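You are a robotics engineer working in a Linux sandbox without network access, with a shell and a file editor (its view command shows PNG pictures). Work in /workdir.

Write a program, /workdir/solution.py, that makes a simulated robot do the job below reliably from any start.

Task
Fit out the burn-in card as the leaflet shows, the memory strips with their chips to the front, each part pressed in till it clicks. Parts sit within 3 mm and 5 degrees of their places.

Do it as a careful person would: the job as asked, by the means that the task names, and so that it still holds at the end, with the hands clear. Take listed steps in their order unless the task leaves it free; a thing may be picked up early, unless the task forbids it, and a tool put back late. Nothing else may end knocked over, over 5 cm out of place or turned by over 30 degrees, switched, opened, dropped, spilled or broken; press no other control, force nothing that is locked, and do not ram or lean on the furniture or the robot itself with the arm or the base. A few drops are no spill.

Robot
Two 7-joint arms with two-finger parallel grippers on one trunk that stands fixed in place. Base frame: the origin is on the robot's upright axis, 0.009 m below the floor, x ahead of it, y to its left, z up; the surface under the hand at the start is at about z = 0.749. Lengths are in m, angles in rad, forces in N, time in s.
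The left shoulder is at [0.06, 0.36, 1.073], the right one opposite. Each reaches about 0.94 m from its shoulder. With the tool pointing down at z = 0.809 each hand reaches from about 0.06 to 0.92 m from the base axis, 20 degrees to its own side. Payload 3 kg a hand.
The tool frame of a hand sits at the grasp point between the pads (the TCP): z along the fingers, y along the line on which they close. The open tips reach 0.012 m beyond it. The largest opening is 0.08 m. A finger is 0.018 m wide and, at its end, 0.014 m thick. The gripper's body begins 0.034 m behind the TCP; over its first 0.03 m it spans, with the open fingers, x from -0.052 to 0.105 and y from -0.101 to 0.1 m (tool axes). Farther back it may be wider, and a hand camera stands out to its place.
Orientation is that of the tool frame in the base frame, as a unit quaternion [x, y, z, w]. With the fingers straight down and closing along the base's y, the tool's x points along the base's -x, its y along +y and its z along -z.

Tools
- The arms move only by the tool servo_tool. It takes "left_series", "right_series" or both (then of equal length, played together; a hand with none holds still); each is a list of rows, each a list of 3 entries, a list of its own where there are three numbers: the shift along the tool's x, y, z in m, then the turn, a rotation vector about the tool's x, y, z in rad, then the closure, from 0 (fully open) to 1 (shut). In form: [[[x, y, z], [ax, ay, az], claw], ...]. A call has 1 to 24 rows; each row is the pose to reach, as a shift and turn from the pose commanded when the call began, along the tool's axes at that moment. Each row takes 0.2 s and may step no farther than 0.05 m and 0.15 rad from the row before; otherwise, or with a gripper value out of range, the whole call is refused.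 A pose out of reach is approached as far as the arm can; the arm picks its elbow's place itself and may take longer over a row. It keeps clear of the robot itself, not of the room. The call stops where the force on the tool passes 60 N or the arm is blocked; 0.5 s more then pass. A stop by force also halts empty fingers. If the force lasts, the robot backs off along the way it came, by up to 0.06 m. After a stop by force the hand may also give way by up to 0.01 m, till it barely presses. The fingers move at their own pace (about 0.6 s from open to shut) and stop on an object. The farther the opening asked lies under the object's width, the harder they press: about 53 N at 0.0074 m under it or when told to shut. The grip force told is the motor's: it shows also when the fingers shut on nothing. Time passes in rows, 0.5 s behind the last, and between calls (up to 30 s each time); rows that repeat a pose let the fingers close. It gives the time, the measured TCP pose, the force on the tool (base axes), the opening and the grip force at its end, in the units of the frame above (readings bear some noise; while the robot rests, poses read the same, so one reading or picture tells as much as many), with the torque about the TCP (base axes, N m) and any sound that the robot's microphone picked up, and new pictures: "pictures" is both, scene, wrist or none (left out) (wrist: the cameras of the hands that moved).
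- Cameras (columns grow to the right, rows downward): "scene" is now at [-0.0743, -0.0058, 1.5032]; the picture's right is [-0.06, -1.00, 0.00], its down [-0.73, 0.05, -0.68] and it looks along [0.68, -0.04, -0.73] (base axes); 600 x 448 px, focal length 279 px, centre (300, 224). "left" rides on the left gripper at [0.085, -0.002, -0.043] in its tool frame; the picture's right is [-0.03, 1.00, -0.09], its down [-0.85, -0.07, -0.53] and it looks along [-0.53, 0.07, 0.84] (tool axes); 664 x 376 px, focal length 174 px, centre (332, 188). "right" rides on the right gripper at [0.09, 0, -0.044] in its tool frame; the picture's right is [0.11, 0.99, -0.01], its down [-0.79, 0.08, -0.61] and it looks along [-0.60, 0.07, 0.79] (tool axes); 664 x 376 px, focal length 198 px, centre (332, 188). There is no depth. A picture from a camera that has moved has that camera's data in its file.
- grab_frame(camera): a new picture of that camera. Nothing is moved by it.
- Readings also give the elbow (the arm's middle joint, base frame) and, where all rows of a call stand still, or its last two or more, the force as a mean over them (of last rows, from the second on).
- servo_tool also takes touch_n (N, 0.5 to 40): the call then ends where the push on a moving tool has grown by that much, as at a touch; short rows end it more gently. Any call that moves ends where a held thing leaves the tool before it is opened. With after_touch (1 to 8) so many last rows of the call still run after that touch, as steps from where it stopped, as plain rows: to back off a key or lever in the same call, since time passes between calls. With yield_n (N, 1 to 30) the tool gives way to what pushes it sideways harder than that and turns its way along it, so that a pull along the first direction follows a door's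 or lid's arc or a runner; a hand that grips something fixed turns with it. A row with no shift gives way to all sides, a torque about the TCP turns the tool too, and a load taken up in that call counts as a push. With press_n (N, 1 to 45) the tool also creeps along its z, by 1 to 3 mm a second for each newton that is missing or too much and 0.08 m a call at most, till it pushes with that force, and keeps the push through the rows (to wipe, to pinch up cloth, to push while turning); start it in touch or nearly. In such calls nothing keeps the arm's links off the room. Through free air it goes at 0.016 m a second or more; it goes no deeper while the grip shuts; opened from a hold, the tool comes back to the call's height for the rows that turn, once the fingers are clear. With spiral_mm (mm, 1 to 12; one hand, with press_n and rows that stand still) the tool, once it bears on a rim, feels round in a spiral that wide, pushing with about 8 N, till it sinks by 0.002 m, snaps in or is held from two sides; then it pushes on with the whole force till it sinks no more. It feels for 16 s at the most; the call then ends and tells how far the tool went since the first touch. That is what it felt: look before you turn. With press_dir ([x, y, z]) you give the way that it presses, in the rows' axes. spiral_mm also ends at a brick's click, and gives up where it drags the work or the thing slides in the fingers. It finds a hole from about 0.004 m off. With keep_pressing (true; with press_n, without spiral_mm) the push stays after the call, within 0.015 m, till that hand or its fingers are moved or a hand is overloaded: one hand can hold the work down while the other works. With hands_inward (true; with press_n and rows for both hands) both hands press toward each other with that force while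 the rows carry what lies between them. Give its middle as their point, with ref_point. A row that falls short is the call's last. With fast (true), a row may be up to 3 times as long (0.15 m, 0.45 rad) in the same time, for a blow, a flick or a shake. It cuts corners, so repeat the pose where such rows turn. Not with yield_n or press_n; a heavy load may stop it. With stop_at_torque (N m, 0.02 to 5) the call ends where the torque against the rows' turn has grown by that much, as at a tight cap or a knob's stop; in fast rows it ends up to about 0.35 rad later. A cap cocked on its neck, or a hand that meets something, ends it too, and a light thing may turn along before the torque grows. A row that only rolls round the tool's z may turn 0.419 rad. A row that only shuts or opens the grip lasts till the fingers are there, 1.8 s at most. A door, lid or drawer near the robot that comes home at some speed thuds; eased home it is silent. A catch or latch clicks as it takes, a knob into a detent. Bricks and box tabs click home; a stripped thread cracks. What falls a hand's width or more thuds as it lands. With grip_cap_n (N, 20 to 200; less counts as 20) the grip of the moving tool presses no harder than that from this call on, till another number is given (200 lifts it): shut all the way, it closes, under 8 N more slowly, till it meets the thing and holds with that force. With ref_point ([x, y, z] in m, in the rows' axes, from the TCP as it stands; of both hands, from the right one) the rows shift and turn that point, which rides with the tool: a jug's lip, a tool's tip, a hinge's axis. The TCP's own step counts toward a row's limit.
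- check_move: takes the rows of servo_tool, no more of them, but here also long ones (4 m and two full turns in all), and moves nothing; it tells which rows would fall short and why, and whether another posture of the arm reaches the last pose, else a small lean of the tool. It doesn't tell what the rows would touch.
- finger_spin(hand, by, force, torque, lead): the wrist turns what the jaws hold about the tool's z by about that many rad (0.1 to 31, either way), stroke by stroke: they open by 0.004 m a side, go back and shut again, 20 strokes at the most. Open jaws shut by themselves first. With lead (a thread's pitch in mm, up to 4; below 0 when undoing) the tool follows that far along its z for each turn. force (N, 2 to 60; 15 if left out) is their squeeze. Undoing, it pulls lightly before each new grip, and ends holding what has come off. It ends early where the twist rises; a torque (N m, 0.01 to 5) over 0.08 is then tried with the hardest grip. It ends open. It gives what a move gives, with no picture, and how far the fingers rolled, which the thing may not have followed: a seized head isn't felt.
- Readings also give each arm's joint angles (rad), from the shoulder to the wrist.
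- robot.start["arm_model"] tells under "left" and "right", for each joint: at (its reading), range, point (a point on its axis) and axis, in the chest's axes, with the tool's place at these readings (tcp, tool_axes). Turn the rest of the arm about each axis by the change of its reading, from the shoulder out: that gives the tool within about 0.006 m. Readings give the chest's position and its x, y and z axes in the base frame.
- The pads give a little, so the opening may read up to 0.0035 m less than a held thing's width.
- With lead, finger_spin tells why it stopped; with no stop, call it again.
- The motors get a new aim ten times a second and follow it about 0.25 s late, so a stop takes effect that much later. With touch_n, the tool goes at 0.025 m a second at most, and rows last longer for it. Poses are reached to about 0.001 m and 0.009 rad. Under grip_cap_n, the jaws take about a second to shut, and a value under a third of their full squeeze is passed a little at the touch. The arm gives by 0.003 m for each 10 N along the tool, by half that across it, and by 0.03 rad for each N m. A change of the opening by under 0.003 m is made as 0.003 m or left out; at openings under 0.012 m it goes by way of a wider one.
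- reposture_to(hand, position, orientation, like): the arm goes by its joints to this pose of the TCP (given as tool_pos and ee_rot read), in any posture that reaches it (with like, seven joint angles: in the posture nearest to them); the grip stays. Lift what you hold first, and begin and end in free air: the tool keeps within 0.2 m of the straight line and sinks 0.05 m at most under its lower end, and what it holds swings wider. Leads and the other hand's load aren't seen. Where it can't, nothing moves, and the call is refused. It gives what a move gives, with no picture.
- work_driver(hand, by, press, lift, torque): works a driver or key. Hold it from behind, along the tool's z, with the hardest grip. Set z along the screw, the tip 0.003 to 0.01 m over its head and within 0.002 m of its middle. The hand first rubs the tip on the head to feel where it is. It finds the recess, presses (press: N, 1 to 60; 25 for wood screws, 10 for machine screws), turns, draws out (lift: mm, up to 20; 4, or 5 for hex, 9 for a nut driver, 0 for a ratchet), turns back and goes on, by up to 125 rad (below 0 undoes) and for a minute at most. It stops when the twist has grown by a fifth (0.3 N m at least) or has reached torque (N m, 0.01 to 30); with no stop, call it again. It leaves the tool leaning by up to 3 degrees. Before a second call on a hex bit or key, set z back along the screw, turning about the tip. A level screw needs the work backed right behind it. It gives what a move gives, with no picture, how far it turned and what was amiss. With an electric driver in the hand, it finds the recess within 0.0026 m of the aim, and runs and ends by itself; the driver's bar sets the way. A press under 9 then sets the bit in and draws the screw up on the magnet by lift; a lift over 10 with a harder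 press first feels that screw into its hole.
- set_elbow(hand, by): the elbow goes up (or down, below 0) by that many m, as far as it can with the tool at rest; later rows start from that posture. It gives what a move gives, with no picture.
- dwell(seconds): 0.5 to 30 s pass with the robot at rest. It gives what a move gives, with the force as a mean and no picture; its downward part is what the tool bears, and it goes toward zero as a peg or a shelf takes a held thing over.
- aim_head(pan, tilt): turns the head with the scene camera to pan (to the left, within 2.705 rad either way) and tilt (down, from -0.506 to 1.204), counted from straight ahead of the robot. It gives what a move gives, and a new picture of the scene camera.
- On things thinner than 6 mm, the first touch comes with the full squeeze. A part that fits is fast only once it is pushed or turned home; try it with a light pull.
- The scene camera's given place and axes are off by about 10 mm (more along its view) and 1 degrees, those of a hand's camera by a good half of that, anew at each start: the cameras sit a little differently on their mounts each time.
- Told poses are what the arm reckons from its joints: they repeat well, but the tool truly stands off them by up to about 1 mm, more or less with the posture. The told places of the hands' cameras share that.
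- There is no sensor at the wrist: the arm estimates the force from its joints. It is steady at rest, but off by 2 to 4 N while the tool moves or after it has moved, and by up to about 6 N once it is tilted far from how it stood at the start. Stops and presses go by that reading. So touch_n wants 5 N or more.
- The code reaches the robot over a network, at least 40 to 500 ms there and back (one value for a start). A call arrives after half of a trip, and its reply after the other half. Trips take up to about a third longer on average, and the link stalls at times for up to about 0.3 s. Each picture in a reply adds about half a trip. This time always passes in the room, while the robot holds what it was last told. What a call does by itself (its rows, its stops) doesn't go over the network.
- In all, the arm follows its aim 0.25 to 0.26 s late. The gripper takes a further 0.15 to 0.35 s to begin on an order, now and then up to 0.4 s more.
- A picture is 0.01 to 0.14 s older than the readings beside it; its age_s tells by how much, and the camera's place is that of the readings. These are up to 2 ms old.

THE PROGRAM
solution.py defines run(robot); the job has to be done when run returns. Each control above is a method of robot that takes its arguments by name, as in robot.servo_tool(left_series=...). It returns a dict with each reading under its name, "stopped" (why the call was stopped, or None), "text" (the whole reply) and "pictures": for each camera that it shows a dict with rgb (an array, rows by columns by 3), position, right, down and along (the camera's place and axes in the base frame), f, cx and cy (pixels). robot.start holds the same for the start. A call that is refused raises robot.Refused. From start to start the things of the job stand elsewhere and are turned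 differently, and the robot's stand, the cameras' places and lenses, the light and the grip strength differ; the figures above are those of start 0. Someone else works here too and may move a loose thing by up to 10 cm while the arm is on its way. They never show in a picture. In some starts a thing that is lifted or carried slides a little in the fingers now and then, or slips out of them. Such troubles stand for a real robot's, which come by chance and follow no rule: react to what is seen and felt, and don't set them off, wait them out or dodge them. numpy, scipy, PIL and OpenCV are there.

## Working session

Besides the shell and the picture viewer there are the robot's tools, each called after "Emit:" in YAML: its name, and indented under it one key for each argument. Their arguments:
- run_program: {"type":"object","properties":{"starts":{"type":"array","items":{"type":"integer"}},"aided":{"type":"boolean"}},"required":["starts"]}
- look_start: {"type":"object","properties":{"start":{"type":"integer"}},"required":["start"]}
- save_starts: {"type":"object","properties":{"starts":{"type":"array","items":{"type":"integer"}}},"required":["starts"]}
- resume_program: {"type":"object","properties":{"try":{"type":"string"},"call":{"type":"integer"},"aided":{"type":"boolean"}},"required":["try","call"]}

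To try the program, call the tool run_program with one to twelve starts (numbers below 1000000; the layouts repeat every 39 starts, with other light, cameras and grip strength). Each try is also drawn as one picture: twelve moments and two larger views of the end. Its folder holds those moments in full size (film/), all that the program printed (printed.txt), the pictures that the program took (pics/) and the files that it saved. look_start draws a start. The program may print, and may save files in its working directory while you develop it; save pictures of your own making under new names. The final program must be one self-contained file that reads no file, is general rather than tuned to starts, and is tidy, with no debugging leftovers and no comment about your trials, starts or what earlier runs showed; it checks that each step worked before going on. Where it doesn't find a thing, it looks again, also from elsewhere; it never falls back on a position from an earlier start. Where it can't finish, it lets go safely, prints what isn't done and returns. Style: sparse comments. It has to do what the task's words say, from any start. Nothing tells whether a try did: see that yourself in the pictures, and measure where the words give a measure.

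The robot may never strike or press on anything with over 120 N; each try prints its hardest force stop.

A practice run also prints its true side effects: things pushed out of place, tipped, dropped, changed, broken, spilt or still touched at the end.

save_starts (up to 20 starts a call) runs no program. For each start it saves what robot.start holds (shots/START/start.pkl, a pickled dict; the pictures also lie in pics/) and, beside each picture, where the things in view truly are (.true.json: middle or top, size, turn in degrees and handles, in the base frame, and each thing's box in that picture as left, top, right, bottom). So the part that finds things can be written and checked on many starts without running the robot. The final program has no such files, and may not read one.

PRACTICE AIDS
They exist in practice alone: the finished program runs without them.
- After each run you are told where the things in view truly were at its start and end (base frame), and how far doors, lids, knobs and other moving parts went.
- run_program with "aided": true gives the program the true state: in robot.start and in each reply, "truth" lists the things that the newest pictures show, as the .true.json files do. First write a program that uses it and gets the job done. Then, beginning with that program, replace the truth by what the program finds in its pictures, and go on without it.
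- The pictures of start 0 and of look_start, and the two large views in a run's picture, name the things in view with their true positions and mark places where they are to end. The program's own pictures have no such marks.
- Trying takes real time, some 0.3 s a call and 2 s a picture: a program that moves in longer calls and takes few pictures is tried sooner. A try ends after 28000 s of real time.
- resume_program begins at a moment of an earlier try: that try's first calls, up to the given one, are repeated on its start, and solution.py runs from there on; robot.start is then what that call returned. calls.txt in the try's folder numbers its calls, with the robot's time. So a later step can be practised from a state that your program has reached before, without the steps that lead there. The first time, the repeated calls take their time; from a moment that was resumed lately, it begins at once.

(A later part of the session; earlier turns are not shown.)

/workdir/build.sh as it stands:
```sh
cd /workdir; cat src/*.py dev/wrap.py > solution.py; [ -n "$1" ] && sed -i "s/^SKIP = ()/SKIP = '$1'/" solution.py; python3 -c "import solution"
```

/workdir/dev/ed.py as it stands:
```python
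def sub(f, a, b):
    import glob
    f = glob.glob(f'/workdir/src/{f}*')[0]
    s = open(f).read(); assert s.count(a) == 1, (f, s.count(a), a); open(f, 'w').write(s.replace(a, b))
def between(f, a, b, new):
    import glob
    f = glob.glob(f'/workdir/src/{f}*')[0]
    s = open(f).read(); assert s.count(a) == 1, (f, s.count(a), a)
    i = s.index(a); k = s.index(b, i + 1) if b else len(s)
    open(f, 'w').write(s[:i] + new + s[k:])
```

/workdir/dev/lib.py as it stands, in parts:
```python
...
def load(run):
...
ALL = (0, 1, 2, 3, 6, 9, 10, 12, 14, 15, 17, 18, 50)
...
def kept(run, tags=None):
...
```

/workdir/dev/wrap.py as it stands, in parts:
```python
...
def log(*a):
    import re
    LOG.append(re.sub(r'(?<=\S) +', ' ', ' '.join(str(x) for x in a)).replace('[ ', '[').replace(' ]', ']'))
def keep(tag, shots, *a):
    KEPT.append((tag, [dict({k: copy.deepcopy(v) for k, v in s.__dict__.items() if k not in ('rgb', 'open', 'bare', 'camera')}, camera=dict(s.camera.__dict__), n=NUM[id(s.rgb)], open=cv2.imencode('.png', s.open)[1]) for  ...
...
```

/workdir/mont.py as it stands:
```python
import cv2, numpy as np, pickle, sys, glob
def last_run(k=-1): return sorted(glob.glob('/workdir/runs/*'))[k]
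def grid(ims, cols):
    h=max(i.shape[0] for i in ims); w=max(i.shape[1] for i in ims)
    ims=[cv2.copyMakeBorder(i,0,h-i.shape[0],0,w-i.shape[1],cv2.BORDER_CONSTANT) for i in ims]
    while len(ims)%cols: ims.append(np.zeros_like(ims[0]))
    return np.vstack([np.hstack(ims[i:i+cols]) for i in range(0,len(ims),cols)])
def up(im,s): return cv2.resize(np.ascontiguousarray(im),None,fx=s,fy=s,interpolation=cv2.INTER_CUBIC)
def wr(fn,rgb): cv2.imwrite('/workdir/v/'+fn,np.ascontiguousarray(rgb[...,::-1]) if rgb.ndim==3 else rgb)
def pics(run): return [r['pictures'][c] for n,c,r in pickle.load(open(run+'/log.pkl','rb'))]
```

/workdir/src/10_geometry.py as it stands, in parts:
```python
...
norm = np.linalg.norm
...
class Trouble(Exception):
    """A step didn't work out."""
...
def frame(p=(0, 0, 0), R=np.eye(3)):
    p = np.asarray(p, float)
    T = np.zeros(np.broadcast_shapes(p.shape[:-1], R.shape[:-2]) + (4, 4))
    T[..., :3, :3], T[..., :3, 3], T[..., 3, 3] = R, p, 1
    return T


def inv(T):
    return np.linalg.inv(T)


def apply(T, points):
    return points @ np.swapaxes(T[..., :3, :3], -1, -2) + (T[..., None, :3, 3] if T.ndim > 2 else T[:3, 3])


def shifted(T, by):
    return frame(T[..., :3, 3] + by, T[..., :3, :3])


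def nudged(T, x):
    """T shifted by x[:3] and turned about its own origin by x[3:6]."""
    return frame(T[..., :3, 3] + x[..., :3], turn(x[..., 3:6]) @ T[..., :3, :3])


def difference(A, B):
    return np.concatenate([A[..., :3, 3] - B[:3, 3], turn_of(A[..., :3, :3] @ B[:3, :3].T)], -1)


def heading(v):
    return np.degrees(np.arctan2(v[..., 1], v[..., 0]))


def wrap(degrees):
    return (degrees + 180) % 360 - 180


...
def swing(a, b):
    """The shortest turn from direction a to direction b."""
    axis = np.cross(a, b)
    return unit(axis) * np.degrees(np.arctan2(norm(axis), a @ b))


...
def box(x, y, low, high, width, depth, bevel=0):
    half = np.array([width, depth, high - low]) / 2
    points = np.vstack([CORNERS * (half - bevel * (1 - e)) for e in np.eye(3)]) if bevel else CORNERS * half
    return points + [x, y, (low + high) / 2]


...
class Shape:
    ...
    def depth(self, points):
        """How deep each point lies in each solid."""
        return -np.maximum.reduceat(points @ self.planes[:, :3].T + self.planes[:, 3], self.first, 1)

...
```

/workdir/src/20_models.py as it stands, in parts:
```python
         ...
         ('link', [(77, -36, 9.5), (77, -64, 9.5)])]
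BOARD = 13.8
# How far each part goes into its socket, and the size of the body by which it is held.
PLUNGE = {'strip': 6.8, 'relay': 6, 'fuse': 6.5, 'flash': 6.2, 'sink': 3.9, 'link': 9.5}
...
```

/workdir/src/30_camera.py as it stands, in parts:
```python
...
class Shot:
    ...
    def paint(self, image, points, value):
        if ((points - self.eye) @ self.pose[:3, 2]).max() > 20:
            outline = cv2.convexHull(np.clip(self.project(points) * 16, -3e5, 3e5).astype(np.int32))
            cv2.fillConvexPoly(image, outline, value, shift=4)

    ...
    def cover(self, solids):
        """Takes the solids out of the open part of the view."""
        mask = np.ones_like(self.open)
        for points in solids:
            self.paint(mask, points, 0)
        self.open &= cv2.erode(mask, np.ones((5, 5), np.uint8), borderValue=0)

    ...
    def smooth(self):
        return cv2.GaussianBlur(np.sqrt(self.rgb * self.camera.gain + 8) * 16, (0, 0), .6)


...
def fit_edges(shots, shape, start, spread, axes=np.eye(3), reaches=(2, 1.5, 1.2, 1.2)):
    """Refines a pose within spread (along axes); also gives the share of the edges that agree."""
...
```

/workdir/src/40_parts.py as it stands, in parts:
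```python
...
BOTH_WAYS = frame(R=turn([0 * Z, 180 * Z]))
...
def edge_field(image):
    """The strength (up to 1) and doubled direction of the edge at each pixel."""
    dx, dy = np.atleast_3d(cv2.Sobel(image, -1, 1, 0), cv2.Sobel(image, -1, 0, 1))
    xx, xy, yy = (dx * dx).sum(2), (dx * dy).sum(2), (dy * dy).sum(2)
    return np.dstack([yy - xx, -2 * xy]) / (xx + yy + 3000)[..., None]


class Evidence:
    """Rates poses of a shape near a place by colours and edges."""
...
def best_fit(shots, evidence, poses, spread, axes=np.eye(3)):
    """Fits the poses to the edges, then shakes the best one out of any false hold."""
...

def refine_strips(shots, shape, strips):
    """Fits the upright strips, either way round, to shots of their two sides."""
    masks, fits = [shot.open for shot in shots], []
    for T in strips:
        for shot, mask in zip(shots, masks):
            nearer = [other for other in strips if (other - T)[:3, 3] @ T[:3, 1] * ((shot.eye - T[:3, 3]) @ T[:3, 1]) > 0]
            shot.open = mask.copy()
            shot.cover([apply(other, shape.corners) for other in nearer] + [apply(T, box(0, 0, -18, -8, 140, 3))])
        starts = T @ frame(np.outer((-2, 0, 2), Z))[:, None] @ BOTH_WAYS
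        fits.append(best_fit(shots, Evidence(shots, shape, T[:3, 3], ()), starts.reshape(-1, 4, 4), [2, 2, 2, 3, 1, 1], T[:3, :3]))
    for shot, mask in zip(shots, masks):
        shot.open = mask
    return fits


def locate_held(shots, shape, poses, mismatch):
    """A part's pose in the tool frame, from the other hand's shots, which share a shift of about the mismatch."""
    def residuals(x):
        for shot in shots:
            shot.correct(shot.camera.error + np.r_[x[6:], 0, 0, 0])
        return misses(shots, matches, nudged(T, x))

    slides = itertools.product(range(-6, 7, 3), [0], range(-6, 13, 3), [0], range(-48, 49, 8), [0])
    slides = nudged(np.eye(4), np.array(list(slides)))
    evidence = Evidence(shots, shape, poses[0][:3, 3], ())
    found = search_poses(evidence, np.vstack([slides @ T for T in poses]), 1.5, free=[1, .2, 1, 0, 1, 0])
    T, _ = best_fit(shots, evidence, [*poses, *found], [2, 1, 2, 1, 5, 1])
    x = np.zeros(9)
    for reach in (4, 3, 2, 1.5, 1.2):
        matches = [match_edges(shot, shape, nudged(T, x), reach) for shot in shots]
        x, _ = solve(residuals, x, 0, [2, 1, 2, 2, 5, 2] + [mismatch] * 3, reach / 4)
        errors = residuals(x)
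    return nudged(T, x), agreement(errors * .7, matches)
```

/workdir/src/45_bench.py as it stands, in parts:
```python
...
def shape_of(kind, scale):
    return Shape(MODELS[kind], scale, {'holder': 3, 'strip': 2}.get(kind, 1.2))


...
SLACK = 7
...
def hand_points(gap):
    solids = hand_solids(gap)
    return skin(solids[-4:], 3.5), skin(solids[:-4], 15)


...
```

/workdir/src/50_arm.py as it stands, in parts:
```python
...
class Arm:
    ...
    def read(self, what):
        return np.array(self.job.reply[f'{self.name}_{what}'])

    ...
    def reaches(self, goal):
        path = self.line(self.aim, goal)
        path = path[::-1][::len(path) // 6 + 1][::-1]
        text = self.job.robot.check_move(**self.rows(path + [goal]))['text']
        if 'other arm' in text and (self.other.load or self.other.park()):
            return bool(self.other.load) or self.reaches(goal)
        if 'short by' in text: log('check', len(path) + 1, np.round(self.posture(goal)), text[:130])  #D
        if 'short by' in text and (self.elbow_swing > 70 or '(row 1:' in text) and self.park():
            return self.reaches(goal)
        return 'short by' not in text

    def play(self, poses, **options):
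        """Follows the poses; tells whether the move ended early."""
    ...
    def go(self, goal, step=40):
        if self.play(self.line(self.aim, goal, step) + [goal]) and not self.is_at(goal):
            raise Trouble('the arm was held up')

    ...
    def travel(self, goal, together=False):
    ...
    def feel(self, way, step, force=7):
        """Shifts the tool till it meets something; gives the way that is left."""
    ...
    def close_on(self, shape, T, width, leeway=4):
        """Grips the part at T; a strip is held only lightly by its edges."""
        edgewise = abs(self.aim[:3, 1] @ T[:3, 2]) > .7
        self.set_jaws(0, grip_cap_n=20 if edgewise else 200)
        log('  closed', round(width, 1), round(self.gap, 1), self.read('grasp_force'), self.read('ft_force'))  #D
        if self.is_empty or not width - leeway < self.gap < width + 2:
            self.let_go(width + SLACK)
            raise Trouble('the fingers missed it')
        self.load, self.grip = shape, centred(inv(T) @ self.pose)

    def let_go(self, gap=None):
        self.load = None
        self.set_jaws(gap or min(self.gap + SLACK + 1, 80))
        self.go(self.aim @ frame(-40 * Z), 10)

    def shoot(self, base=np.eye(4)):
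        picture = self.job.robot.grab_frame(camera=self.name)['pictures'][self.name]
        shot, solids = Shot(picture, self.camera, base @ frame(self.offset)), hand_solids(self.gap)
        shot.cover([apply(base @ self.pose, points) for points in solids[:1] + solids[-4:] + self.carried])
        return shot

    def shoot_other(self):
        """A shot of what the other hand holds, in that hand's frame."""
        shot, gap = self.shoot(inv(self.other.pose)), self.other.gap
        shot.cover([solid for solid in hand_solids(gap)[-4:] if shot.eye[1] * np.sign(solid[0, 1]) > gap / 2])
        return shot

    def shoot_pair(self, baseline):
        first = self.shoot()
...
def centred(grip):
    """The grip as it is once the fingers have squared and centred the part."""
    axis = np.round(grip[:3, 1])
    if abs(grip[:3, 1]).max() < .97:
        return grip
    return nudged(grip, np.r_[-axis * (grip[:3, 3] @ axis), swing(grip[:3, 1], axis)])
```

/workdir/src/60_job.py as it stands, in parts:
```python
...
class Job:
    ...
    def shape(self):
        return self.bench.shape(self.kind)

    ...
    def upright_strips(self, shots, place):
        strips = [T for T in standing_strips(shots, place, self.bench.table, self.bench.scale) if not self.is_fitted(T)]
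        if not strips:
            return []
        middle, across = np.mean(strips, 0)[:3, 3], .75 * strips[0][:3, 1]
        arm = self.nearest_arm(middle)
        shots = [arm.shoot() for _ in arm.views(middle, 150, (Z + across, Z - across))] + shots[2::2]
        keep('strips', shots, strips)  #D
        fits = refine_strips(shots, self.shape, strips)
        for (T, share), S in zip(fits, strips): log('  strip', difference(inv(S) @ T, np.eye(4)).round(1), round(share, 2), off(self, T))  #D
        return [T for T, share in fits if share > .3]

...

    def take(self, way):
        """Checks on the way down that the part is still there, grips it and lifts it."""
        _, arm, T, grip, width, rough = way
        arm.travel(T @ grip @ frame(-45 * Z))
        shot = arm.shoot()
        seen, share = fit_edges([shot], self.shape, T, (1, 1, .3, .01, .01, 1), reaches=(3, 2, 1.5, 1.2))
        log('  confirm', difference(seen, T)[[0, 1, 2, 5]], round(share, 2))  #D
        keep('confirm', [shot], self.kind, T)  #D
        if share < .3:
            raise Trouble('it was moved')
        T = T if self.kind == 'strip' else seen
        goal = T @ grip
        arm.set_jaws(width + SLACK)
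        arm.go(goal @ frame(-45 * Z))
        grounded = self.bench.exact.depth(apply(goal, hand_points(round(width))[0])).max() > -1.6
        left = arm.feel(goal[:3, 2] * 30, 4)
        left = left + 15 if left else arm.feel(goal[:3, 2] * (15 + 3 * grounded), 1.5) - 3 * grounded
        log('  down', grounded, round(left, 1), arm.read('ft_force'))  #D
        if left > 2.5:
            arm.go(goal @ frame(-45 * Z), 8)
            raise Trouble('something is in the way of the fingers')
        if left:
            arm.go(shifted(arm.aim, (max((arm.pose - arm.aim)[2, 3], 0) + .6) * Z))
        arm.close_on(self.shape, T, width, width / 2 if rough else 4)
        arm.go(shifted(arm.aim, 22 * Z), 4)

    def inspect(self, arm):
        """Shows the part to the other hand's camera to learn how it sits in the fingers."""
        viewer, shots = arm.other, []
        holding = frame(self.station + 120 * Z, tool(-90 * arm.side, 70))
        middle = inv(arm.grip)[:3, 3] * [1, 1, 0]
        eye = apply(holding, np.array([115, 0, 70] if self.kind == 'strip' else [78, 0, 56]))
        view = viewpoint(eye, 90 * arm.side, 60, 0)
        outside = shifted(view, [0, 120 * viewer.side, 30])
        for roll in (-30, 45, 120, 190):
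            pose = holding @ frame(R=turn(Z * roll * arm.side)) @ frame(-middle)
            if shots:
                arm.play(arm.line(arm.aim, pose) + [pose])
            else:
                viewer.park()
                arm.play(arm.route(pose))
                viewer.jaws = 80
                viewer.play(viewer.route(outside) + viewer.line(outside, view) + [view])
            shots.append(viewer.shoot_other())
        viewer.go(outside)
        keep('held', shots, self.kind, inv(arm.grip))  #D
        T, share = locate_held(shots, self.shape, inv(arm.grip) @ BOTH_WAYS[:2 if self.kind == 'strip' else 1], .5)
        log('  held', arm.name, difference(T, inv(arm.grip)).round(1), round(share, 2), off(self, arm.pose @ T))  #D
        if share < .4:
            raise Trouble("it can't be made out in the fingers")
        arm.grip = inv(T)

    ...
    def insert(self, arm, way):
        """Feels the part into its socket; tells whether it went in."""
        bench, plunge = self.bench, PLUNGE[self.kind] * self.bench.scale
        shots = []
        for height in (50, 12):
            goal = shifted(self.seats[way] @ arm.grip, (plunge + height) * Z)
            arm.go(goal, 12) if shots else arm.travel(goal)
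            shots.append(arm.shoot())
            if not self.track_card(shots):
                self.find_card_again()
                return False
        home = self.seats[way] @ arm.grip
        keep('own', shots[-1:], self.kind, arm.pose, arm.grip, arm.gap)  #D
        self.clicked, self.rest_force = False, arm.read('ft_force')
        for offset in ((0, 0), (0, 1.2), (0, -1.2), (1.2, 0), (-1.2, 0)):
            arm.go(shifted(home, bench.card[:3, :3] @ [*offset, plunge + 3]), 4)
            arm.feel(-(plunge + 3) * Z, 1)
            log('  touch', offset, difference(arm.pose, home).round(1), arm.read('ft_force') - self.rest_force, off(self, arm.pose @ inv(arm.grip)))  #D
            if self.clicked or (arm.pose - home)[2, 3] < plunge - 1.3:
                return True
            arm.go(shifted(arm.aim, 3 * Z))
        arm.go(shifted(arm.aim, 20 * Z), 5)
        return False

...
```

View /workdir/v/a.png

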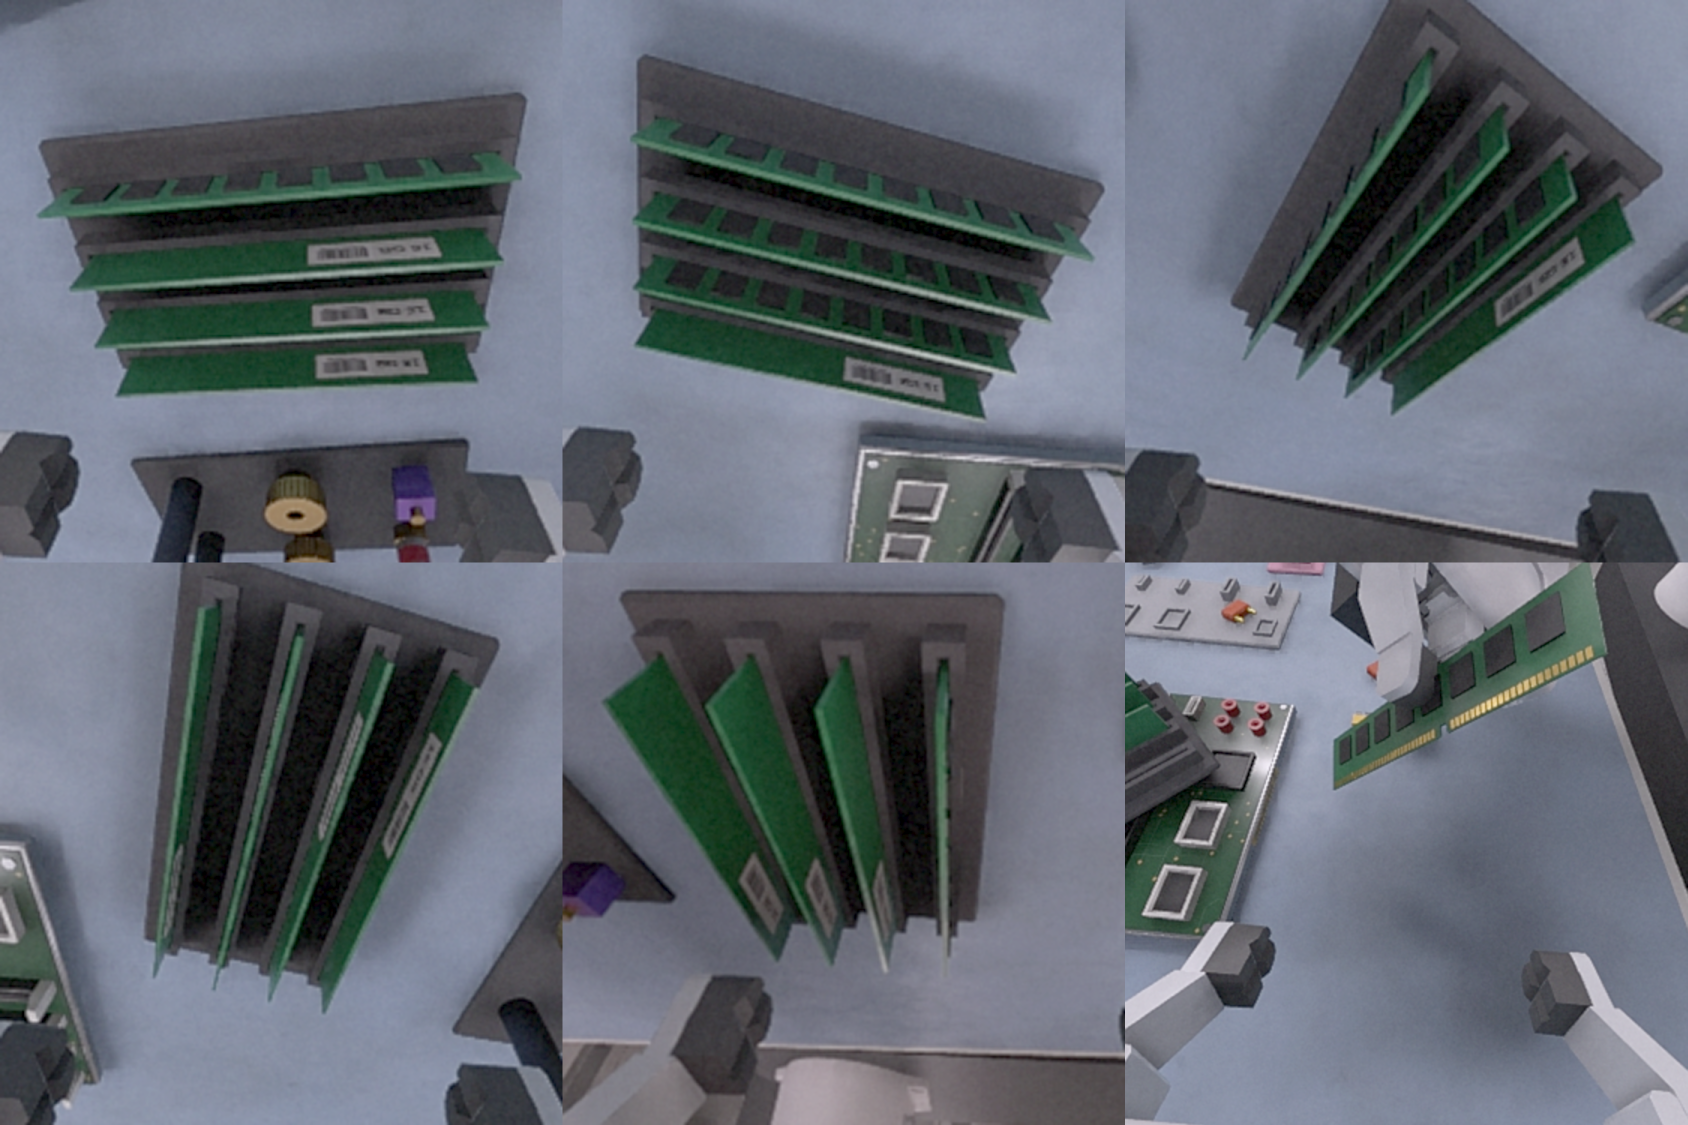

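```bash
cd /workdir && for r in runs/018_start0 runs/018_start1 runs/018_start2 runs/020_start0; do echo $r; grep "^strip\|^relay\|^fuse\|^flash\|^sink\|^link\|confirm" $r/log.txt | awk '/confirm/{printf "%s ", $NF; next}{printf "| %s ", $1}'; echo; done; python3 - <<'E'
import json,glob
for s in range(20):
    seen={}
    for f in glob.glob(f'/workdir/shots/{s}/pics/*.true.json'):
        d=json.load(open(f)); d=d if isinstance(d,list) else d.get('things',d)
        for t in d:
            if t['name']=='memory strip': seen[tuple(t['centre'])]=(t['tilt'],round(t['centre'][2]*1000))
    print(s,list(seen.values()))
E
sed -n 1,200p runs/020_start0/log.txt | grep -v "push\|heard\|track\|  strip " | cut -c1-150
```

```text
runs/018_start0
| strip 0.45 | strip 0.58 | strip 0.6 | strip 0.59 | relay 0.95 | fuse 0.74 | fuse 0.74 | flash 0.91 | flash 0.97 | sink 0.76 | link 0.76 | link 0.85 | link 0.75 | link 0.78 | link 
runs/018_start1
| strip 0.6 | strip 0.53 | strip 0.58 | strip 0.72 | relay 0.84 | fuse 0.85 | fuse 0.74 | fuse 0.72 | flash 0.88 | flash 0.94 | sink 0.83 | link 0.78 | link | link | link | link | link 
runs/018_start2
| strip 0.32 | strip 0.81 | strip 0.43 | strip 0.52 | strip 0.51 | relay | relay | relay | relay | fuse 0.65 | fuse | fuse 0.54 | fuse 0.52 | flash 0.88 | flash 0.79 | flash | flash | flash | sink 0.41 | link 0.88 | link 0.8 | link 0.84 | link | link 0.68 | link 0.8 | link 0.42 | link 0.93 | link 
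runs/020_start0
| strip 0.42 | strip 0.43 | strip 0.62 | strip 0.46 | relay 0.95 | relay 0.75 | fuse 0.77 | fuse 0.8 | flash 0.93 | flash 0.97 | sink 0.79 | link 0.81 | link 0.8 | link 
0 [(3, 771), (0, 771), (4, 771), (4, 771)]
1 [(2, 757), (2, 757), (0, 757), (0, 757)]
2 [(3, 755), (3, 755), (3, 755), (3, 755)]
3 [(1, 767), (0, 767), (0, 767), (2, 767)]
4 [(2, 767), (2, 767), (2, 767), (2, 767)]
5 [(3, 768), (3, 768), (3, 768), (4, 768)]
6 [(3, 761), (3, 761), (3, 761), (3, 761)]
7 [(2, 756), (2, 756), (1, 756), (2, 756)]
8 [(3, 760), (3, 760), (0, 760), (0, 760)]
9 [(1, 754), (2, 754), (2, 754), (2, 754)]
10 [(3, 755), (3, 755), (3, 755), (3, 755)]
11 [(3, 770), (0, 770), (2, 770), (5, 770)]
12 [(2, 762), (2, 762), (2, 762), (2, 762)]
13 [(3, 760), (0, 760), (0, 760), (2, 760)]
14 [(3, 753), (3, 753), (3, 753), (3, 753)]
15 [(2, 771), (2, 771), (2, 771), (2, 771)]
16 [(1, 770), (2, 770), (2, 770), (2, 770)]
17 [(2, 760), (2, 760), (2, 760), (2, 760)]
18 [(2, 757), (1, 757), (1, 757), (3, 757)]
19 [(0, 766), (3, 766), (0, 766), (0, 766)]
None None t 0.0
card like 0.69
cal right 10 [673.47 32.82 763.47] 0.9945 0.72 [-7.79 -2.12 13.97 -0.34 0.26 -0.38]
cal left 10 [673.25 33.33 763.07] 0.9946 0.71 [-5.58 0.15 -6.6 -0.02 -0.39 -0.2]
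strip (-22, 70, 8.1) t 118.8
holder [700.95 -143.48 749.61] 0.66 22
  pick left 1.0 w 2 tilt 3 grip [0. 0. 8.] off [-0.3 0. 2.6] yaw -0 tilt 4/3
  confirm [0.51 -0.53 -0.02 -0.04] 0.42
  down False 0.0 [-0.2 0.7 3.8]
  closed 2.4 2.2 52.9 [1. -0.5 3.5]
  seat cost [0.66]
  touch (0, 0) [-0.5 0.1 2.4 -0. -0.3 -0.1] [-0.6 -2.2 3.3] off [0.1 0.2 2.2] yaw -0 tilt 2/0
  pressed True [-0.3 0.1 -1.4 -0. -0.3 -0.1]
  fitted off [-0.3 0.3 0.6] yaw -0 tilt 1/0
strip (-22, 45, 8.1) t 266.5
  pick left 1.1 w 2 tilt 5 grip [0. 0. 8.] off [0.6 -0.2 -0.5] yaw -1 tilt 4/5
  confirm [0.09 -0.11 -0.02 -0.51] 0.43
  down False 0.0 [1.8 0.4 -0.1]
  closed 2.4 2.2 53.3 [2.1 -1. 0.3]
  seat cost [0.64]
  touch (0, 0) [-0.3 -0.1 2.6 -0.1 0. 0.1] [-1.2 -1.7 2.] off [-0.4 0.2 -0.3] yaw 0 tilt 2/0
  pressed True [-0.5 0.3 0.9 -0.2 -0.1 0.1]
  fitted off [0.3 0. 0.4] yaw 1 tilt 0/0
strip (-22, 20, 8.1) t 333.3
  pick left 3.5 w 2 tilt 2 grip [0. 0. 8.] off [0.6 -0. 1.4] yaw -0 tilt 3/2
  confirm [-0.49 -0.5 0.07 -0.36] 0.62
  down False 0.0 [1.1 -0.2 0.1]
  closed 2.4 2.2 53.4 [0.5 0.2 -0.2]
  seat cost [0.59]
  touch (0, 0) [-0.4 -0.2 3. 0. 0. -0.3] [-2.8 -1.1 3.4] off [0.5 -0.2 1.4] yaw -0 tilt 2/0
  pressed True [-0.4 -0. -0.3 -0.4 -0.1 -0.1]
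  fitted off [0.1 -0.4 1.4] yaw -0 tilt 1/0
strip (-22, -5, 8.1) t 401.2
  pick left 5.5 w 2 tilt 4 grip [0. 0. 19.] off [0.9 0. -0.6] yaw -0 tilt 4/4
  confirm [0.52 -0.56 -0.01 0.45] 0.46
  down False 0.0 [0.7 0.4 -0.5]
  closed 2.4 1.1 53.5 [1.1 -0.8 -0.3]
  seat cost [0.85]
  touch (0, 0) [0.4 1.7 7.9 -0.2 0. 0.] [-1. 0.2 0.3] off [0.4 -0.5 -1.4] yaw 0 tilt 5/0
  touch (0, 1.2) [1.8 1.5 7.8 -0.2 0. 0.] [-0.6 -0.6 0.4] off [1. -0.3 -0.3] yaw 0 tilt 5/0
  touch (0, -1.2) [-1.6 0.5 1.2 -0.3 -0.1 0.] [-1.2 -1.9 4.2] off [0.4 -0.3 -0.7] yaw -1 tilt 4/0
  pressed True [-1.6 0.6 1.2 -0.4 0. 0.]
  fitted off [-0.2 0.1 0.4] yaw -0 tilt 0/0
relay (83, 60, 7.3) t 495.7
leads [([555.0, -290.0], 0.82), ([476.0, -29.0], 0.19), ([511.0, -149.0], 0.38), ([634.0, -325.0], 0.27), ([807.0, -11.0], 0.41)]
  locate [555.3 -290.3 757.2] 0.75 off [0. -0.2 -0.2] yaw -0 tilt 90/90
  pick right 6.0 w 23 tilt 20 grip [0. 7.52 -2.74] off [0. -0.2 -0.2] yaw -0 tilt 90/90
  confirm [-0.42 0.78 0.05 -0.51] 0.95
  down True -3.0 [-2.9 -0.6 7.5]
  closed 22.7 21.8 53.3 [-0.8 -0.7 1.7]
  seat cost [inf inf]
  taker 2.2 w 16 [0.96 0. 5.42] [-0.17 0. -0.98]
  meeting [-35. 60. 70.] 0.59
  offer right [0.5 -0.3 -1.2 0.5 2.4 -0.2] 0.97 off [-0.9 0.8 -0.8] yaw 0 tilt 56/59
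  taker 2.3 w 16 [0.96 0. 5.42] [-0.17 0. -0.98]
  closed 16.1 15.7 52.8 [0.3 -1.4 0.5]
  seat cost [inf 1.19]
check 6 [688. 51. -22.] left hand would fall short: row 4, 5, 6 (row 4: joint 6 at its end (1 is at the shoulder); short by 0.062 m and 0.454 rad; ano
TROUBLE it can't be fitted as it is held
relay (83, 60, 7.3) t 572.5
  reposture right [-0.88 0.07 0.61 2.26 -0.14 1.16 -0.2]
   -> [-0.38 0.06 0.1 2.26 -0.11 1.17 -0.22]
  locate [408.35 55.67 766.76] 0.81 off [-0.3 0.3 0.2] yaw -2 tilt 0/0
  reposture left [0.58 0.08 -0.87 2.27 -0.04 1.16 -0.27]
   -> [-0.11 0.06 -0.17 2.27 -0.1 1.16 -0.23]
  pick right 1.6 w 16 tilt 0 grip [0. 0. 5.5] off [-0.3 0.3 0.2] yaw -2 tilt 0/0
  confirm [-0.59 -0.07 -0.1 -0.42] 0.75
  down False 0.0 [0. -0.4 1.4]
  closed 16.1 15.7 53.3 [0.2 -0.6 1.3]
  seat cost [inf 1.21]
  touch (0, 0) [0.4 0.1 3.6 0. -0.3 0.2] [-0.1 -1.6 -0.6] off [0.4 -0.2 0.3] yaw -1 tilt 0/0
  pressed True [0. 0.4 0.3 0.1 -0.1 0.2]
  fitted off [-0.1 -0.2 -0.1] yaw -0 tilt 0/0
fuse (83, 22, 7.8) t 677.1
leads [([475.0, -28.0], 0.79), ([629.0, -252.0], 0.76), ([772.0, -228.0], 0.28), ([602.0, -141.0], 0.39), ([643.0, 338.0], 0.47)]
  locate [474.6 -27.79 751.96] 0.81 off [0.4 0.5 -0.8] yaw 0 tilt 87/87
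  pick left 8.3 w 18 tilt 3 grip [0. -10. -10.] off [0.4 0.5 -0.8] yaw 0 tilt 87/87
  confirm [0.09 0.48 0.09 0.07] 0.77
  down True 0.6 [1.5 0.4 0.8]
  closed 18.1 16.5 52.2 [1.5 0.1 0.5]
  seat cost [inf inf]
  taker 1.9 w 4 [0. 0. 12.8] [0. 0. -1.]
  meeting [0. 60. 55.] 0.57
  offer left [0.4 0.2 -0.7 -0.1 -2.2 0.5] 0.94 off [0.3 0.2 -0.4] yaw 0 tilt 44/43
  taker 4.2 w 4 [0. 0. 16.] [0. 0. -1.]
  closed 4.4 3.9 53.9 [-1.2 0.9 1.8]
  seat cost [1.14 inf]
  reposture left [-1.62 0.26 1.38 2.25 -0.35 1.21 -0.03]
   -> [-0.23 0.05 -0.05 2.26 -0.1 1.16 -0.23]
  touch (0, 0) [0.4 0.2 1.6 0.1 -0.6 -0.2] [-1.2 -0.6 5.] off [-0.1 0.2 -0.8] yaw -0 tilt 1/1
  pressed True [-0. 0.1 0.2 -0.2 -0.4 -0.]
  fitted off [-0.5 0.4 -0.2] yaw -0 tilt 0/0
fuse (83, -5, 7.8) t 787.3
  locate [629.25 -252.09 751.87] 0.8 off [0.2 0.4 -0.7] yaw 0 tilt 87/87
  pick right 7.8 w 18 tilt 3 grip [0. -10. -10.] off [0.2 0.4 -0.7] yaw 0 tilt 87/87
  confirm [-0.06 0.28 0.04 -0.14] 0.8
  down True 1.1 [-0.4 -0.4 0.5]
  closed 18.1 16.5 53.4 [-0.2 -1.1 0.5]
  seat cost [inf inf]
  taker 1.8 w 4 [0. 0. 12.8] [0. 0. -1.]
  meeting [-35. -60. 55.] 0.51
  offer right [-1.1 -0.2 -1. -0.6 -2.2 -0.1] 0.84 off [-0.5 -0.7 -1.3] yaw -1 tilt 44/43
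  taker 2.2 w 4 [0. 0. 13.7] [0. 0. -1.]
  closed 4.4 3.9 53.0 [0.8 -0.3 -0.6]
  seat cost [0.79 inf]
  touch (0, 0) [0.6 -0.3 2.3 -0.1 -0.1 0.1] [0.6 1.2 3.2] off [-0.3 0.2 -1.3] yaw 0 tilt 1/0
  pressed True [0.1 -0.6 0.5 0. 0. 0.1]
  fitted off [0.3 -0.1 0.] yaw 0 tilt 0/0
flash (-76, -52, 7.3) t 883.1
leads [([556.0, -295.0], 0.25), ([806.0, -7.0], 0.74), ([510.0, -148.0], 0.84), ([626.0, -324.0], 0.35), ([477.0, -27.0], 0.16)]
  locate [510.24 -147.86 764.5] 0.84 off [-0.2 -0.1 -0.7] yaw -0 tilt 0/0
  pick left 1.2 w 27 tilt 0 grip [0. 0. 5.5] off [-0.2 -0.1 -0.7] yaw -0 tilt 0/0
  confirm [0.5 -0.08 0.08 0.11] 0.93
  down False 0.0 [2.1 -0.3 0.4]
  closed 26.8 26.6 53.4 [2.1 -0.5 0.4]
  seat cost [1.06 inf]
  touch (0, 0) [0.2 -0.4 1.1 0.1 0.1 0.1] [-0.4 -0.4 2.4] off [-0. 0.6 -0.4] yaw 0 tilt 0/0
  pressed True [-0. -0.8 0. -0.1 0.1 0.1]
  fitted off [0.2 -0.7 -0.3] yaw 0 tilt 0/0
flash (-26, -52, 7.3) t 956.4
  locate [805.5 -7.22 764.68] 0.8 off [-0.5 0.2 -0.9] yaw 0 tilt 0/0
  pick right 5.7 w 31 tilt 20 grip [0. 0.34 10.77] off [-0.5 0.2 -0.9] yaw 0 tilt 0/0
  confirm [-0.18 -0.09 -0.02 -0.07] 0.97
  down False 0.0 [-0.5 -1.7 1.3]
  closed 30.8 29.7 53.2 [1.3 -1.6 4.4]
  seat cost [3.55 2.67]
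  touch (0, 0) [-0.6 0.4 4.4 0.1 -0.3 0.1] [1. -0.3 2.4] off [0.2 -0.4 -0.2] yaw -0 tilt 0/0
  pressed True [-0. -0.3 0.5 0.4 -0.4 0.4]
  fitted off [-0.4 0. 0.2] yaw -0 tilt 0/0
sink (24, -52, 5.9) t 1036.2
leads [([514.0, 44.0], 0.82), ([752.0, 90.0], 0.46), ([884.0, 21.0], 0.39), ([674.0, -184.0], 0.34), ([748.0, 17.0], 0.47)]
  locate [513.48 43.85 760.49] 0.81 off [0.5 0.2 -0.5] yaw -1 tilt 0/0
  pick right 1.5 w 28 tilt 0 grip [0. 0. 8.] off [0.5 0.2 -0.5] yaw -1 tilt 0/0
  confirm [0.24 -0.04 0.02 -0.16] 0.79
  down False 0.0 [-0.4 0. 0.5]
  closed 27.8 26.9 53.0 [-0.3 0. 0.5]
  seat cost [inf 1.26]
  touch (0, 0) [-0.3 0.2 0.1 -0. -0.2 0.1] [3.3 -2.3 0.4] off [-0.2 -0. -0.2] yaw 0 tilt 0/0
  pressed True [-0.1 0.5 -1.2 0. -0.4 0.2]
  fitted off [0.5 0.2 -1.1] yaw 0 tilt 0/0
link (77, -36, 9.5) t 1125.2
leads [([615.0, -140.0], 0.83), ([783.0, -239.0], 0.83), ([893.0, 5.0], 0.44), ([629.0, -309.0], 0.22), ([905.0, 172.0], 0.3)]
```

```bash
cd /workdir && cat runs/*/log.txt runs/*/printed.txt 2>/dev/null | grep -o "rad; .*" | sed 's/[0-9.-]\+/N/g' | awk '{ if (length($0)>25) print }' | sort | uniq -c | sort -rn | head -12; cd dev; cat > t3.py <<'E'
from lib import *
import json
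v=[]
for s in ALL:
    try: 
        run=[r for r in sorted(glob.glob(f'/workdir/runs/*_start{s}')) if os.path.exists(r + '/cal.pkl')][-1]
    except Exception: continue
    cal=pickle.load(open(run+'/cal.pkl','rb')); d=pickle.load(open(run+'/data.pkl','rb'))
    sc=cal['right'][1]; table=cal['right'][0][2,3]-BOARD*sc; tl=cal['left'][0][2,3]-BOARD*sc
    zs=[t['centre'][2]*1000 for l in d['log'] for t in (l.get('truth') or []) if t['name']=='memory strip']
    print(s,round(sc,3),round(np.median(zs)-table,1),round(np.median(zs)-tl,1),round((np.median(zs)-table)/sc,1)); v.append((np.median(zs)-table)/sc)
print(np.mean(v),np.std(v))
E
python3 t3.py
```

```text
      3 rad; no clear posture reaches the last pose from here; it does with the tool turned by [N, N, N] rad about the base axes)
      2 rad; another posture of the arm reaches the last pose)', 'right hand would fall short': 'row N, N, N, N, N, N (row N: joint N at its end (N is at the shoulder); short by N m and N rad; another posture of the arm reaches the last pose)', 'pictures': {}}
      2 rad; another posture of the arm reaches the last pose)', 'right hand would fall short': 'row N, N, N, N, N (row N: joint N at its end (N is at the shoulder); short by N m and N rad; another posture of the arm reaches the last pose)', 'pictures': {}}
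      2 rad; another posture of the arm reaches the last pose)', 'right hand would fall short': 'row N, N, N (row N: joint N at its end (N is at the shoulder); short by N m and N rad; another posture of the arm reaches the last pose)', 'pictures': {}}
      1 rad; another posture of the
0 0.995 21.2 21.4 21.3
1 0.994 20.6 20.6 20.7
2 0.947 19.7 19.9 20.9
3 0.941 19.2 19.3 20.4
6 0.987 20.6 20.3 20.9
9 1.002 20.1 21.3 20.0
10 1.002 20.7 20.8 20.7
12 1.002 21.3 20.7 21.3
14 1.004 21.3 21.5 21.2
15 0.99 21.2 20.7 21.4
17 0.979 20.0 20.5 20.5
18 0.959 19.3 20.3 20.1
50 1.004 21.0 20.2 20.9
20.7798984748451 0.43305917651813636
```

```bash
cd /workdir/dev && python3 - <<'E'
from ed import *
sub('50', "(self.elbow_swing > 70 or '(row 1:' in text)", "('another posture' in text or '(row 1:' in text)")
sub('50', '''        self.load, self.grip = shape, centred(inv(T) @ self.pose)
''', '''        self.load, self.grip = shape, centred(inv(T) @ self.pose)
        if width < 3 and self.gap < .6 * width:  # only the strip's board is between the pads
            self.grip = shifted(self.grip, .7 * Y)

    def lift(self):
        """Wiggles the part up; lets go of it again where its holder comes along."""
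        start, steps = self.aim, np.arange(1, 17)
        sway = np.outer(np.resize((.7, .7, -.7, -.7), 16), start[:3, 1])
        self.play([*shifted(start, sway + np.outer(.75 * steps, Z)), shifted(start, 15 * Z)])
        before, T = self.shoot(), self.pose @ inv(self.grip)
        self.go(shifted(start, 32 * Z + 10 * start[:3, 0]), 8)
        after = self.shoot()
        log('  cling', round(cling(before, after, self.load, T), 2))  #D
        keep('lift', [before, after], self.job.kind, T)  #D
        if cling(before, after, self.load, T) > .6:
            self.go(shifted(start, 15 * Z), 8)
            self.feel(-15 * Z, 3)
            self.let_go()
            raise Trouble('it is stuck in its holder')
''')
sub('40', '''def locate_held(''', '''def cling(before, after, shape, T):
    """How well the edges around the part at T keep their place in the moving camera."""
    region, size = np.zeros_like(before.open), np.ptp(shape.corners, axis=0)
    before.paint(region, apply(T, box(0, 0, -20, -19, *size[:2] + 65)), 1)
    region &= cv2.erode(before.open, np.ones((15, 15)))
    p, q = (edge_field(shot.smooth())[region > 0] for shot in (before, after))
    return (p * q).sum() / (norm(p) * norm(q) + 10)


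def locate_held(''')
sub('60', '''        arm.go(shifted(arm.aim, 22 * Z), 4)
''', '''        if T[2, 2] > .95 and apply(T, self.shape.corners)[:, 2].min() > self.bench.table + 2.5:
            arm.lift()
        else:
            arm.go(shifted(arm.aim, 22 * Z), 4)
''')
sub('60', '''            arm.go(goal, 12) if shots else arm.travel(goal)
''', '''            if not shots:
                arm.travel(goal)
            elif arm.feel((goal - arm.aim)[:3, 3], 5) > 3:
                arm.go(shifted(arm.aim, 20 * Z), 5)
                return False
''')
between('40', "def refine_strips(", "def cling(", '''def refine_strips(shots, shape, strips, racked):
    """Fits the upright strips, either way round, to shots of their two sides; racked is their height in the rack."""
    masks, fits = [shot.open for shot in shots], []
    for T in strips:
        for shot, mask in zip(shots, masks):
            nearer = [other for other in strips if (other - T)[:3, 3] @ T[:3, 1] * ((shot.eye - T[:3, 3]) @ T[:3, 1]) > 0]
            shot.open = mask.copy()
            shot.cover([apply(other, shape.corners) for other in nearer] + [apply(T, box(0, 0, -18, -8, 140, 3))])
        rises, spread = ([racked - T[2, 3]], [2, 2, .05, .5, .05, 1]) if abs(racked - T[2, 3]) < 5.5 else ([-2, 0, 2], [2] * 6)
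        starts = T @ frame(list(itertools.product([0], (-1, 0, 1), rises)))[:, None] @ BOTH_WAYS
        T, share = best_fit(shots, Evidence(shots, shape, T[:3, 3], ()), starts.reshape(-1, 4, 4), spread, T[:3, :3])
        fits.append((nudged(T @ frame(4 * Z), np.r_[0, 0, 0, swing(T[:3, 2], Z)]) @ frame(-4 * Z), share))
    for shot, mask in zip(shots, masks):
        shot.open = mask
    return fits


''')
sub('60', "refine_strips(shots, self.shape, strips)", "refine_strips(shots, self.shape, strips, self.bench.table + RACKED * self.bench.scale)")
sub('20', "BOARD = 13.8\n", "# Heights over the mat of the card's board and of the middle of a strip in its rack.\nBOARD, RACKED = 13.8, 20.8\n")
E
cat > t3.py <<'E'
from lib import *
import json
for st in (3,0):
    scale,K=kept(st,['track']); _,O=kept(st,['own'])
    P=[k for k in K if len(k[0])==2]
    for o in O[:6]:
        k=[k for k in P if k[0][1].n==o[0][0].n][0]
        T=shifted(o[2]@inv(o[3]),38*Z)
        print(st,o[1],round(cling(k[0][0],k[0][1],shape_of(o[1],scale),T),2))
    table=K[0][1][2,3]-BOARD*scale
    truth={tuple(t['centre']):t for f in glob.glob(f'/workdir/shots/{st}/pics/*.true.json') for t in (lambda d: d if isinstance(d,list) else d['things'])(json.load(open(f))) if t['name']=='memory strip'}
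    _,S=kept(st,['strips'])
    for shots,strips in S[:1 if st==3 else 4]:
        for T,share in refine_strips(shots,shape_of('strip',scale),strips,table+RACKED*scale):
            c=min(truth,key=lambda c:norm(np.array(c)*1000-T[:3,3]))
            print('  ',((np.array(c)*1000-T[:3,3])@T[:3,:3]).round(1),round(wrap(truth[c]['yaw']-heading(T[:3,0])),1),round(share,2))
E
python3 t3.py
```

```text
3 strip 0.24
3 strip 0.19
3 strip 0.17
3 strip 0.17
3 strip 0.18
3 strip 0.17
   [ 0.6 -0.6 -0.3] -0.4 0.57
   [-0.2  0.5 -0.4] -0.1 0.53
   [ 0.6 -0.  -0.4] -0.1 0.54
   [ 0.3  0.2 -0.4] -0.0 0.65
0 strip 0.23
0 strip 0.26
0 strip 0.27
0 strip 0.23
0 relay -0.03
0 fuse 0.06
   [0.2 0.1 0.6] -0.2 0.62
   [-0.2  0.9  0.6] -0.1 0.65
   [ 0.2 -0.1  0.6] -0.6 0.78
   [-0.6  0.6  0.5] -0.2 0.67
   [-0.2  1.8  0.6] -0.6 0.67
   [0.1 1.6 0.6] -1.0 0.59
   [-0.9  2.   0.5] -0.9 0.66
   [0.2 4.6 0.6] -0.9 0.63
   [-0.3  4.   0.6] -0.8 0.6
   [0.3 5.9 0.6] -1.5 0.63
```

```bash
cd /workdir/dev && python3 - <<'E'
from ed import *
between('50', "    def lift(self):", "    def let_go(", '''    def wiggle_up(self):
        sway = np.outer(np.resize((.7, .7, -.7, -.7), 16), self.aim[:3, 1])
        self.play([*shifted(self.aim, sway + np.outer(.75 * np.arange(1, 17), Z)), shifted(self.aim, 16 * Z)])

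''')
between('40', "def cling(", "def locate_held(", '''def change(before, after):
    """The share of the view that differs broadly between two shots from one place."""
    differs = (abs(np.log(before.smooth() / after.smooth())).max(2) > .1) * before.open * after.open
    return cv2.morphologyEx(differs, cv2.MORPH_OPEN, np.ones((11, 11))).mean()


''')
between('60', "    def take(self, way):", "    def inspect(", '''    def take(self, way):
        """Checks on the way down that the part is still there, grips it and lifts it free of any holder."""
        _, arm, T, grip, width, rough = way
        arm.jaws, above = width + SLACK, T @ grip @ frame(-45 * Z)
        arm.travel(above)
        shot = arm.shoot()
        seen, share = fit_edges([shot], self.shape, T, (1, 1, .3, .01, .01, 1), reaches=(3, 2, 1.5, 1.2))
        log('  confirm', difference(seen, T)[[0, 1, 2, 5]], round(share, 2))  #D
        keep('confirm', [shot], self.kind, T)  #D
        if share < (.22 if self.kind == 'strip' else .3):
            raise Trouble('it was moved')
        T = T if self.kind == 'strip' else seen
        goal = T @ grip
        arm.go(goal @ frame(-45 * Z))
        grounded = self.bench.exact.depth(apply(goal, hand_points(round(width))[0])).max() > -1.6
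        left = arm.feel(goal[:3, 2] * 30, 4)
        left = left + 15 if left else arm.feel(goal[:3, 2] * (15 + 3 * grounded), 1.5) - 3 * grounded
        log('  down', grounded, round(left, 1), arm.read('ft_force'))  #D
        if left > 2.5:
            arm.go(above, 8)
            raise Trouble('something is in the way of the fingers')
        if left:
            arm.go(shifted(arm.aim, (max((arm.pose - arm.aim)[2, 3], 0) + .6) * Z))
        arm.close_on(self.shape, T, width, width / 2 if rough else 4)
        if T[2, 2] < .95 or apply(T, self.shape.corners)[:, 2].min() < self.bench.table + 2.5:
            return arm.go(shifted(arm.aim, 22 * Z), 4)
        arm.wiggle_up()
        arm.go(above, 8)
        after = arm.shoot(); keep('lift', [shot, after], self.kind); log('  change', round(change(shot, after), 4))  #D
        if change(shot, after) > .025:  #D
        #F if change(shot, arm.shoot()) > .025:
            arm.go(shifted(goal, 18 * Z), 8)
            arm.feel(-18 * Z, 3)
            arm.let_go()
            raise Trouble('its holder came along with it')

''')
E
cd .. && sh build.sh
```

```text
(no output)
```

Emit:
run_program:
  starts: [3,1]
  aided: true

```text
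start 3: the program ran to its end; ended at 3865 s after 2123 calls; force stops 1, the hardest at 69 N; side effects: none; picture: runs/021_start3/film.png
truly, at the start (base frame, m): memory strip middle [0.517, 0.22, 0.767], turned 169.0 degrees; memory strip middle [0.513, 0.198, 0.767], turned 169.0 degrees; memory strip middle [0.509, 0.176, 0.767], turned 169.0 degrees; memory strip middle [0.504, 0.152, 0.767], turned -11.0 degrees; flash carrier middle [0.419, -0.098, 0.758], turned 91.0 degrees; flash carrier middle [0.721, -0.049, 0.758], turned -74.0 degrees; heat sink middle [0.749, -0.334, 0.758], turned -145.0 degrees; orange relay middle [0.403, -0.29, 0.755], turned 127.0 degrees; blade fuse middle [0.754, -0.082, 0.749], turned 2.0 degrees; blade fuse middle [0.465, -0.107, 0.749], turned -178.0 degrees; bias link middle [0.608, -0.227, 0.757], turned 64.0 degrees; bias link middle [0.453, -0.169, 0.752], turned 138.0 degrees; memory strip holder middle [0.511, 0.186, 0.755], turned -101.0 degrees; spacer sleeve middle [0.599, 0.303, 0.787], turned -98.0 degrees; plug holder middle [0.654, -0.237, 0.755], turned -90.0 degrees; scorched contact block middle [0.579, -0.358, 0.761], turned -86.0 degrees
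truly, at the end (base frame, m): memory strip middle [0.517, 0.22, 0.767], turned 169.0 degrees; memory strip middle [0.513, 0.198, 0.767], turned 169.0 degrees; memory strip middle [0.509, 0.176, 0.767], turned 169.0 degrees; memory strip middle [0.402, 0.01, 0.749], turned -120.0 degrees; flash carrier middle [0.557, 0.019, 0.772], turned 91.0 degrees; flash carrier middle [0.555, 0.066, 0.772], turned 91.0 degrees; heat sink middle [0.558, -0.028, 0.772], turned -89.0 degrees; orange relay middle [0.664, -0.081, 0.776], turned -89.0 degrees; blade fuse middle [0.603, -0.082, 0.771], turned 91.0 degrees; blade fuse middle [0.629, -0.082, 0.771], turned 91.0 degrees; bias link middle [0.548, -0.079, 0.774], turned 91.0 degrees; bias link middle [0.575, -0.077, 0.773], turned 92.0 degrees; socket thumb nut middle [0.58, -0.489, 0.81], turned -72.0 degrees; pressure plate middle [0.592, -0.525, 0.798], turned -72.0 degrees; socket thumb nut middle [0.604, -0.561, 0.81], turned -72.0 degrees; guide frame middle [0.592, -0.525, 0.784], turned -72.0 degrees
fitted 8 calls 2123 pics 398 cpu 158 ["it doesn't go into its socket", "it doesn't go into its socket", 'the arm was held up', "it can't be fitted as it is held", "it can't be fitted as it is held", 'the arm was held up', 'the arm was held up', "it can't be fitted as it is held"]

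start 1: the program ran to its end; ended at 1721 s after 950 calls; force stops 0; side effects: none; picture: runs/021_start1/film.png
truly, at the start (base frame, m): memory strip middle [0.557, 0.323, 0.757], turned 28.0 degrees; memory strip middle [0.568, 0.303, 0.757], turned 28.0 degrees; memory strip middle [0.578, 0.284, 0.757], turned -152.0 degrees; memory strip middle [0.59, 0.263, 0.757], turned -152.0 degrees; flash carrier middle [0.773, 0.092, 0.747], turned 40.0 degrees; flash carrier middle [0.799, -0.067, 0.747], turned -3.0 degrees; heat sink middle [0.713, -0.134, 0.753], turned 159.0 degrees; orange relay middle [0.716, -0.039, 0.748], turned 125.0 degrees; blade fuse middle [0.803, 0.164, 0.738], turned -76.0 degrees; blade fuse middle [0.703, -0.194, 0.738], turned 157.0 degrees; bias link middle [0.802, -0.01, 0.741], turned 170.0 degrees; bias link middle [0.49, -0.096, 0.741], turned -163.0 degrees; memory strip holder middle [0.573, 0.293, 0.744], turned -62.0 degrees; cube sensor middle [0.576, 0.423, 0.754], turned -93.0 degrees; clamp thumb nut middle [0.634, 0.418, 0.751], turned -93.0 degrees; socket thumb nut middle [0.695, -0.348, 0.804], turned -95.0 degrees
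truly, at the end (base frame, m): memory strip middle [0.705, 0.134, 0.767], turned -85.0 degrees; memory strip middle [0.68, 0.132, 0.768], turned -85.0 degrees; memory strip middle [0.656, 0.13, 0.767], turned -85.0 degrees; memory strip middle [0.631, 0.128, 0.767], turned -85.0 degrees; flash carrier middle [0.585, 0.128, 0.762], turned 95.0 degrees; flash carrier middle [0.581, 0.177, 0.762], turned 95.0 degrees; heat sink middle [0.589, 0.079, 0.762], turned 95.0 degrees; orange relay middle [0.704, 0.03, 0.766], turned 95.0 degrees; blade fuse middle [0.64, 0.025, 0.761], turned 95.0 degrees; blade fuse middle [0.667, 0.027, 0.761], turned 95.0 degrees; bias link middle [0.583, 0.026, 0.764], turned 95.0 degrees; bias link middle [0.609, 0.028, 0.764], turned -85.0 degrees; round sensor middle [0.578, 0.475, 0.757], turned -93.0 degrees; cube sensor middle [0.576, 0.423, 0.754], turned -93.0 degrees; clamp thumb nut middle [0.637, 0.474, 0.751], turned -93.0 degrees; fixture plate middle [0.529, 0.641, 0.791], turned -68.0 degrees
fitted 12 calls 950 pics 222 cpu 126 ["it can't be fitted as it is held", "it can't be fitted as it is held", 'it has to be laid in the open first']
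```

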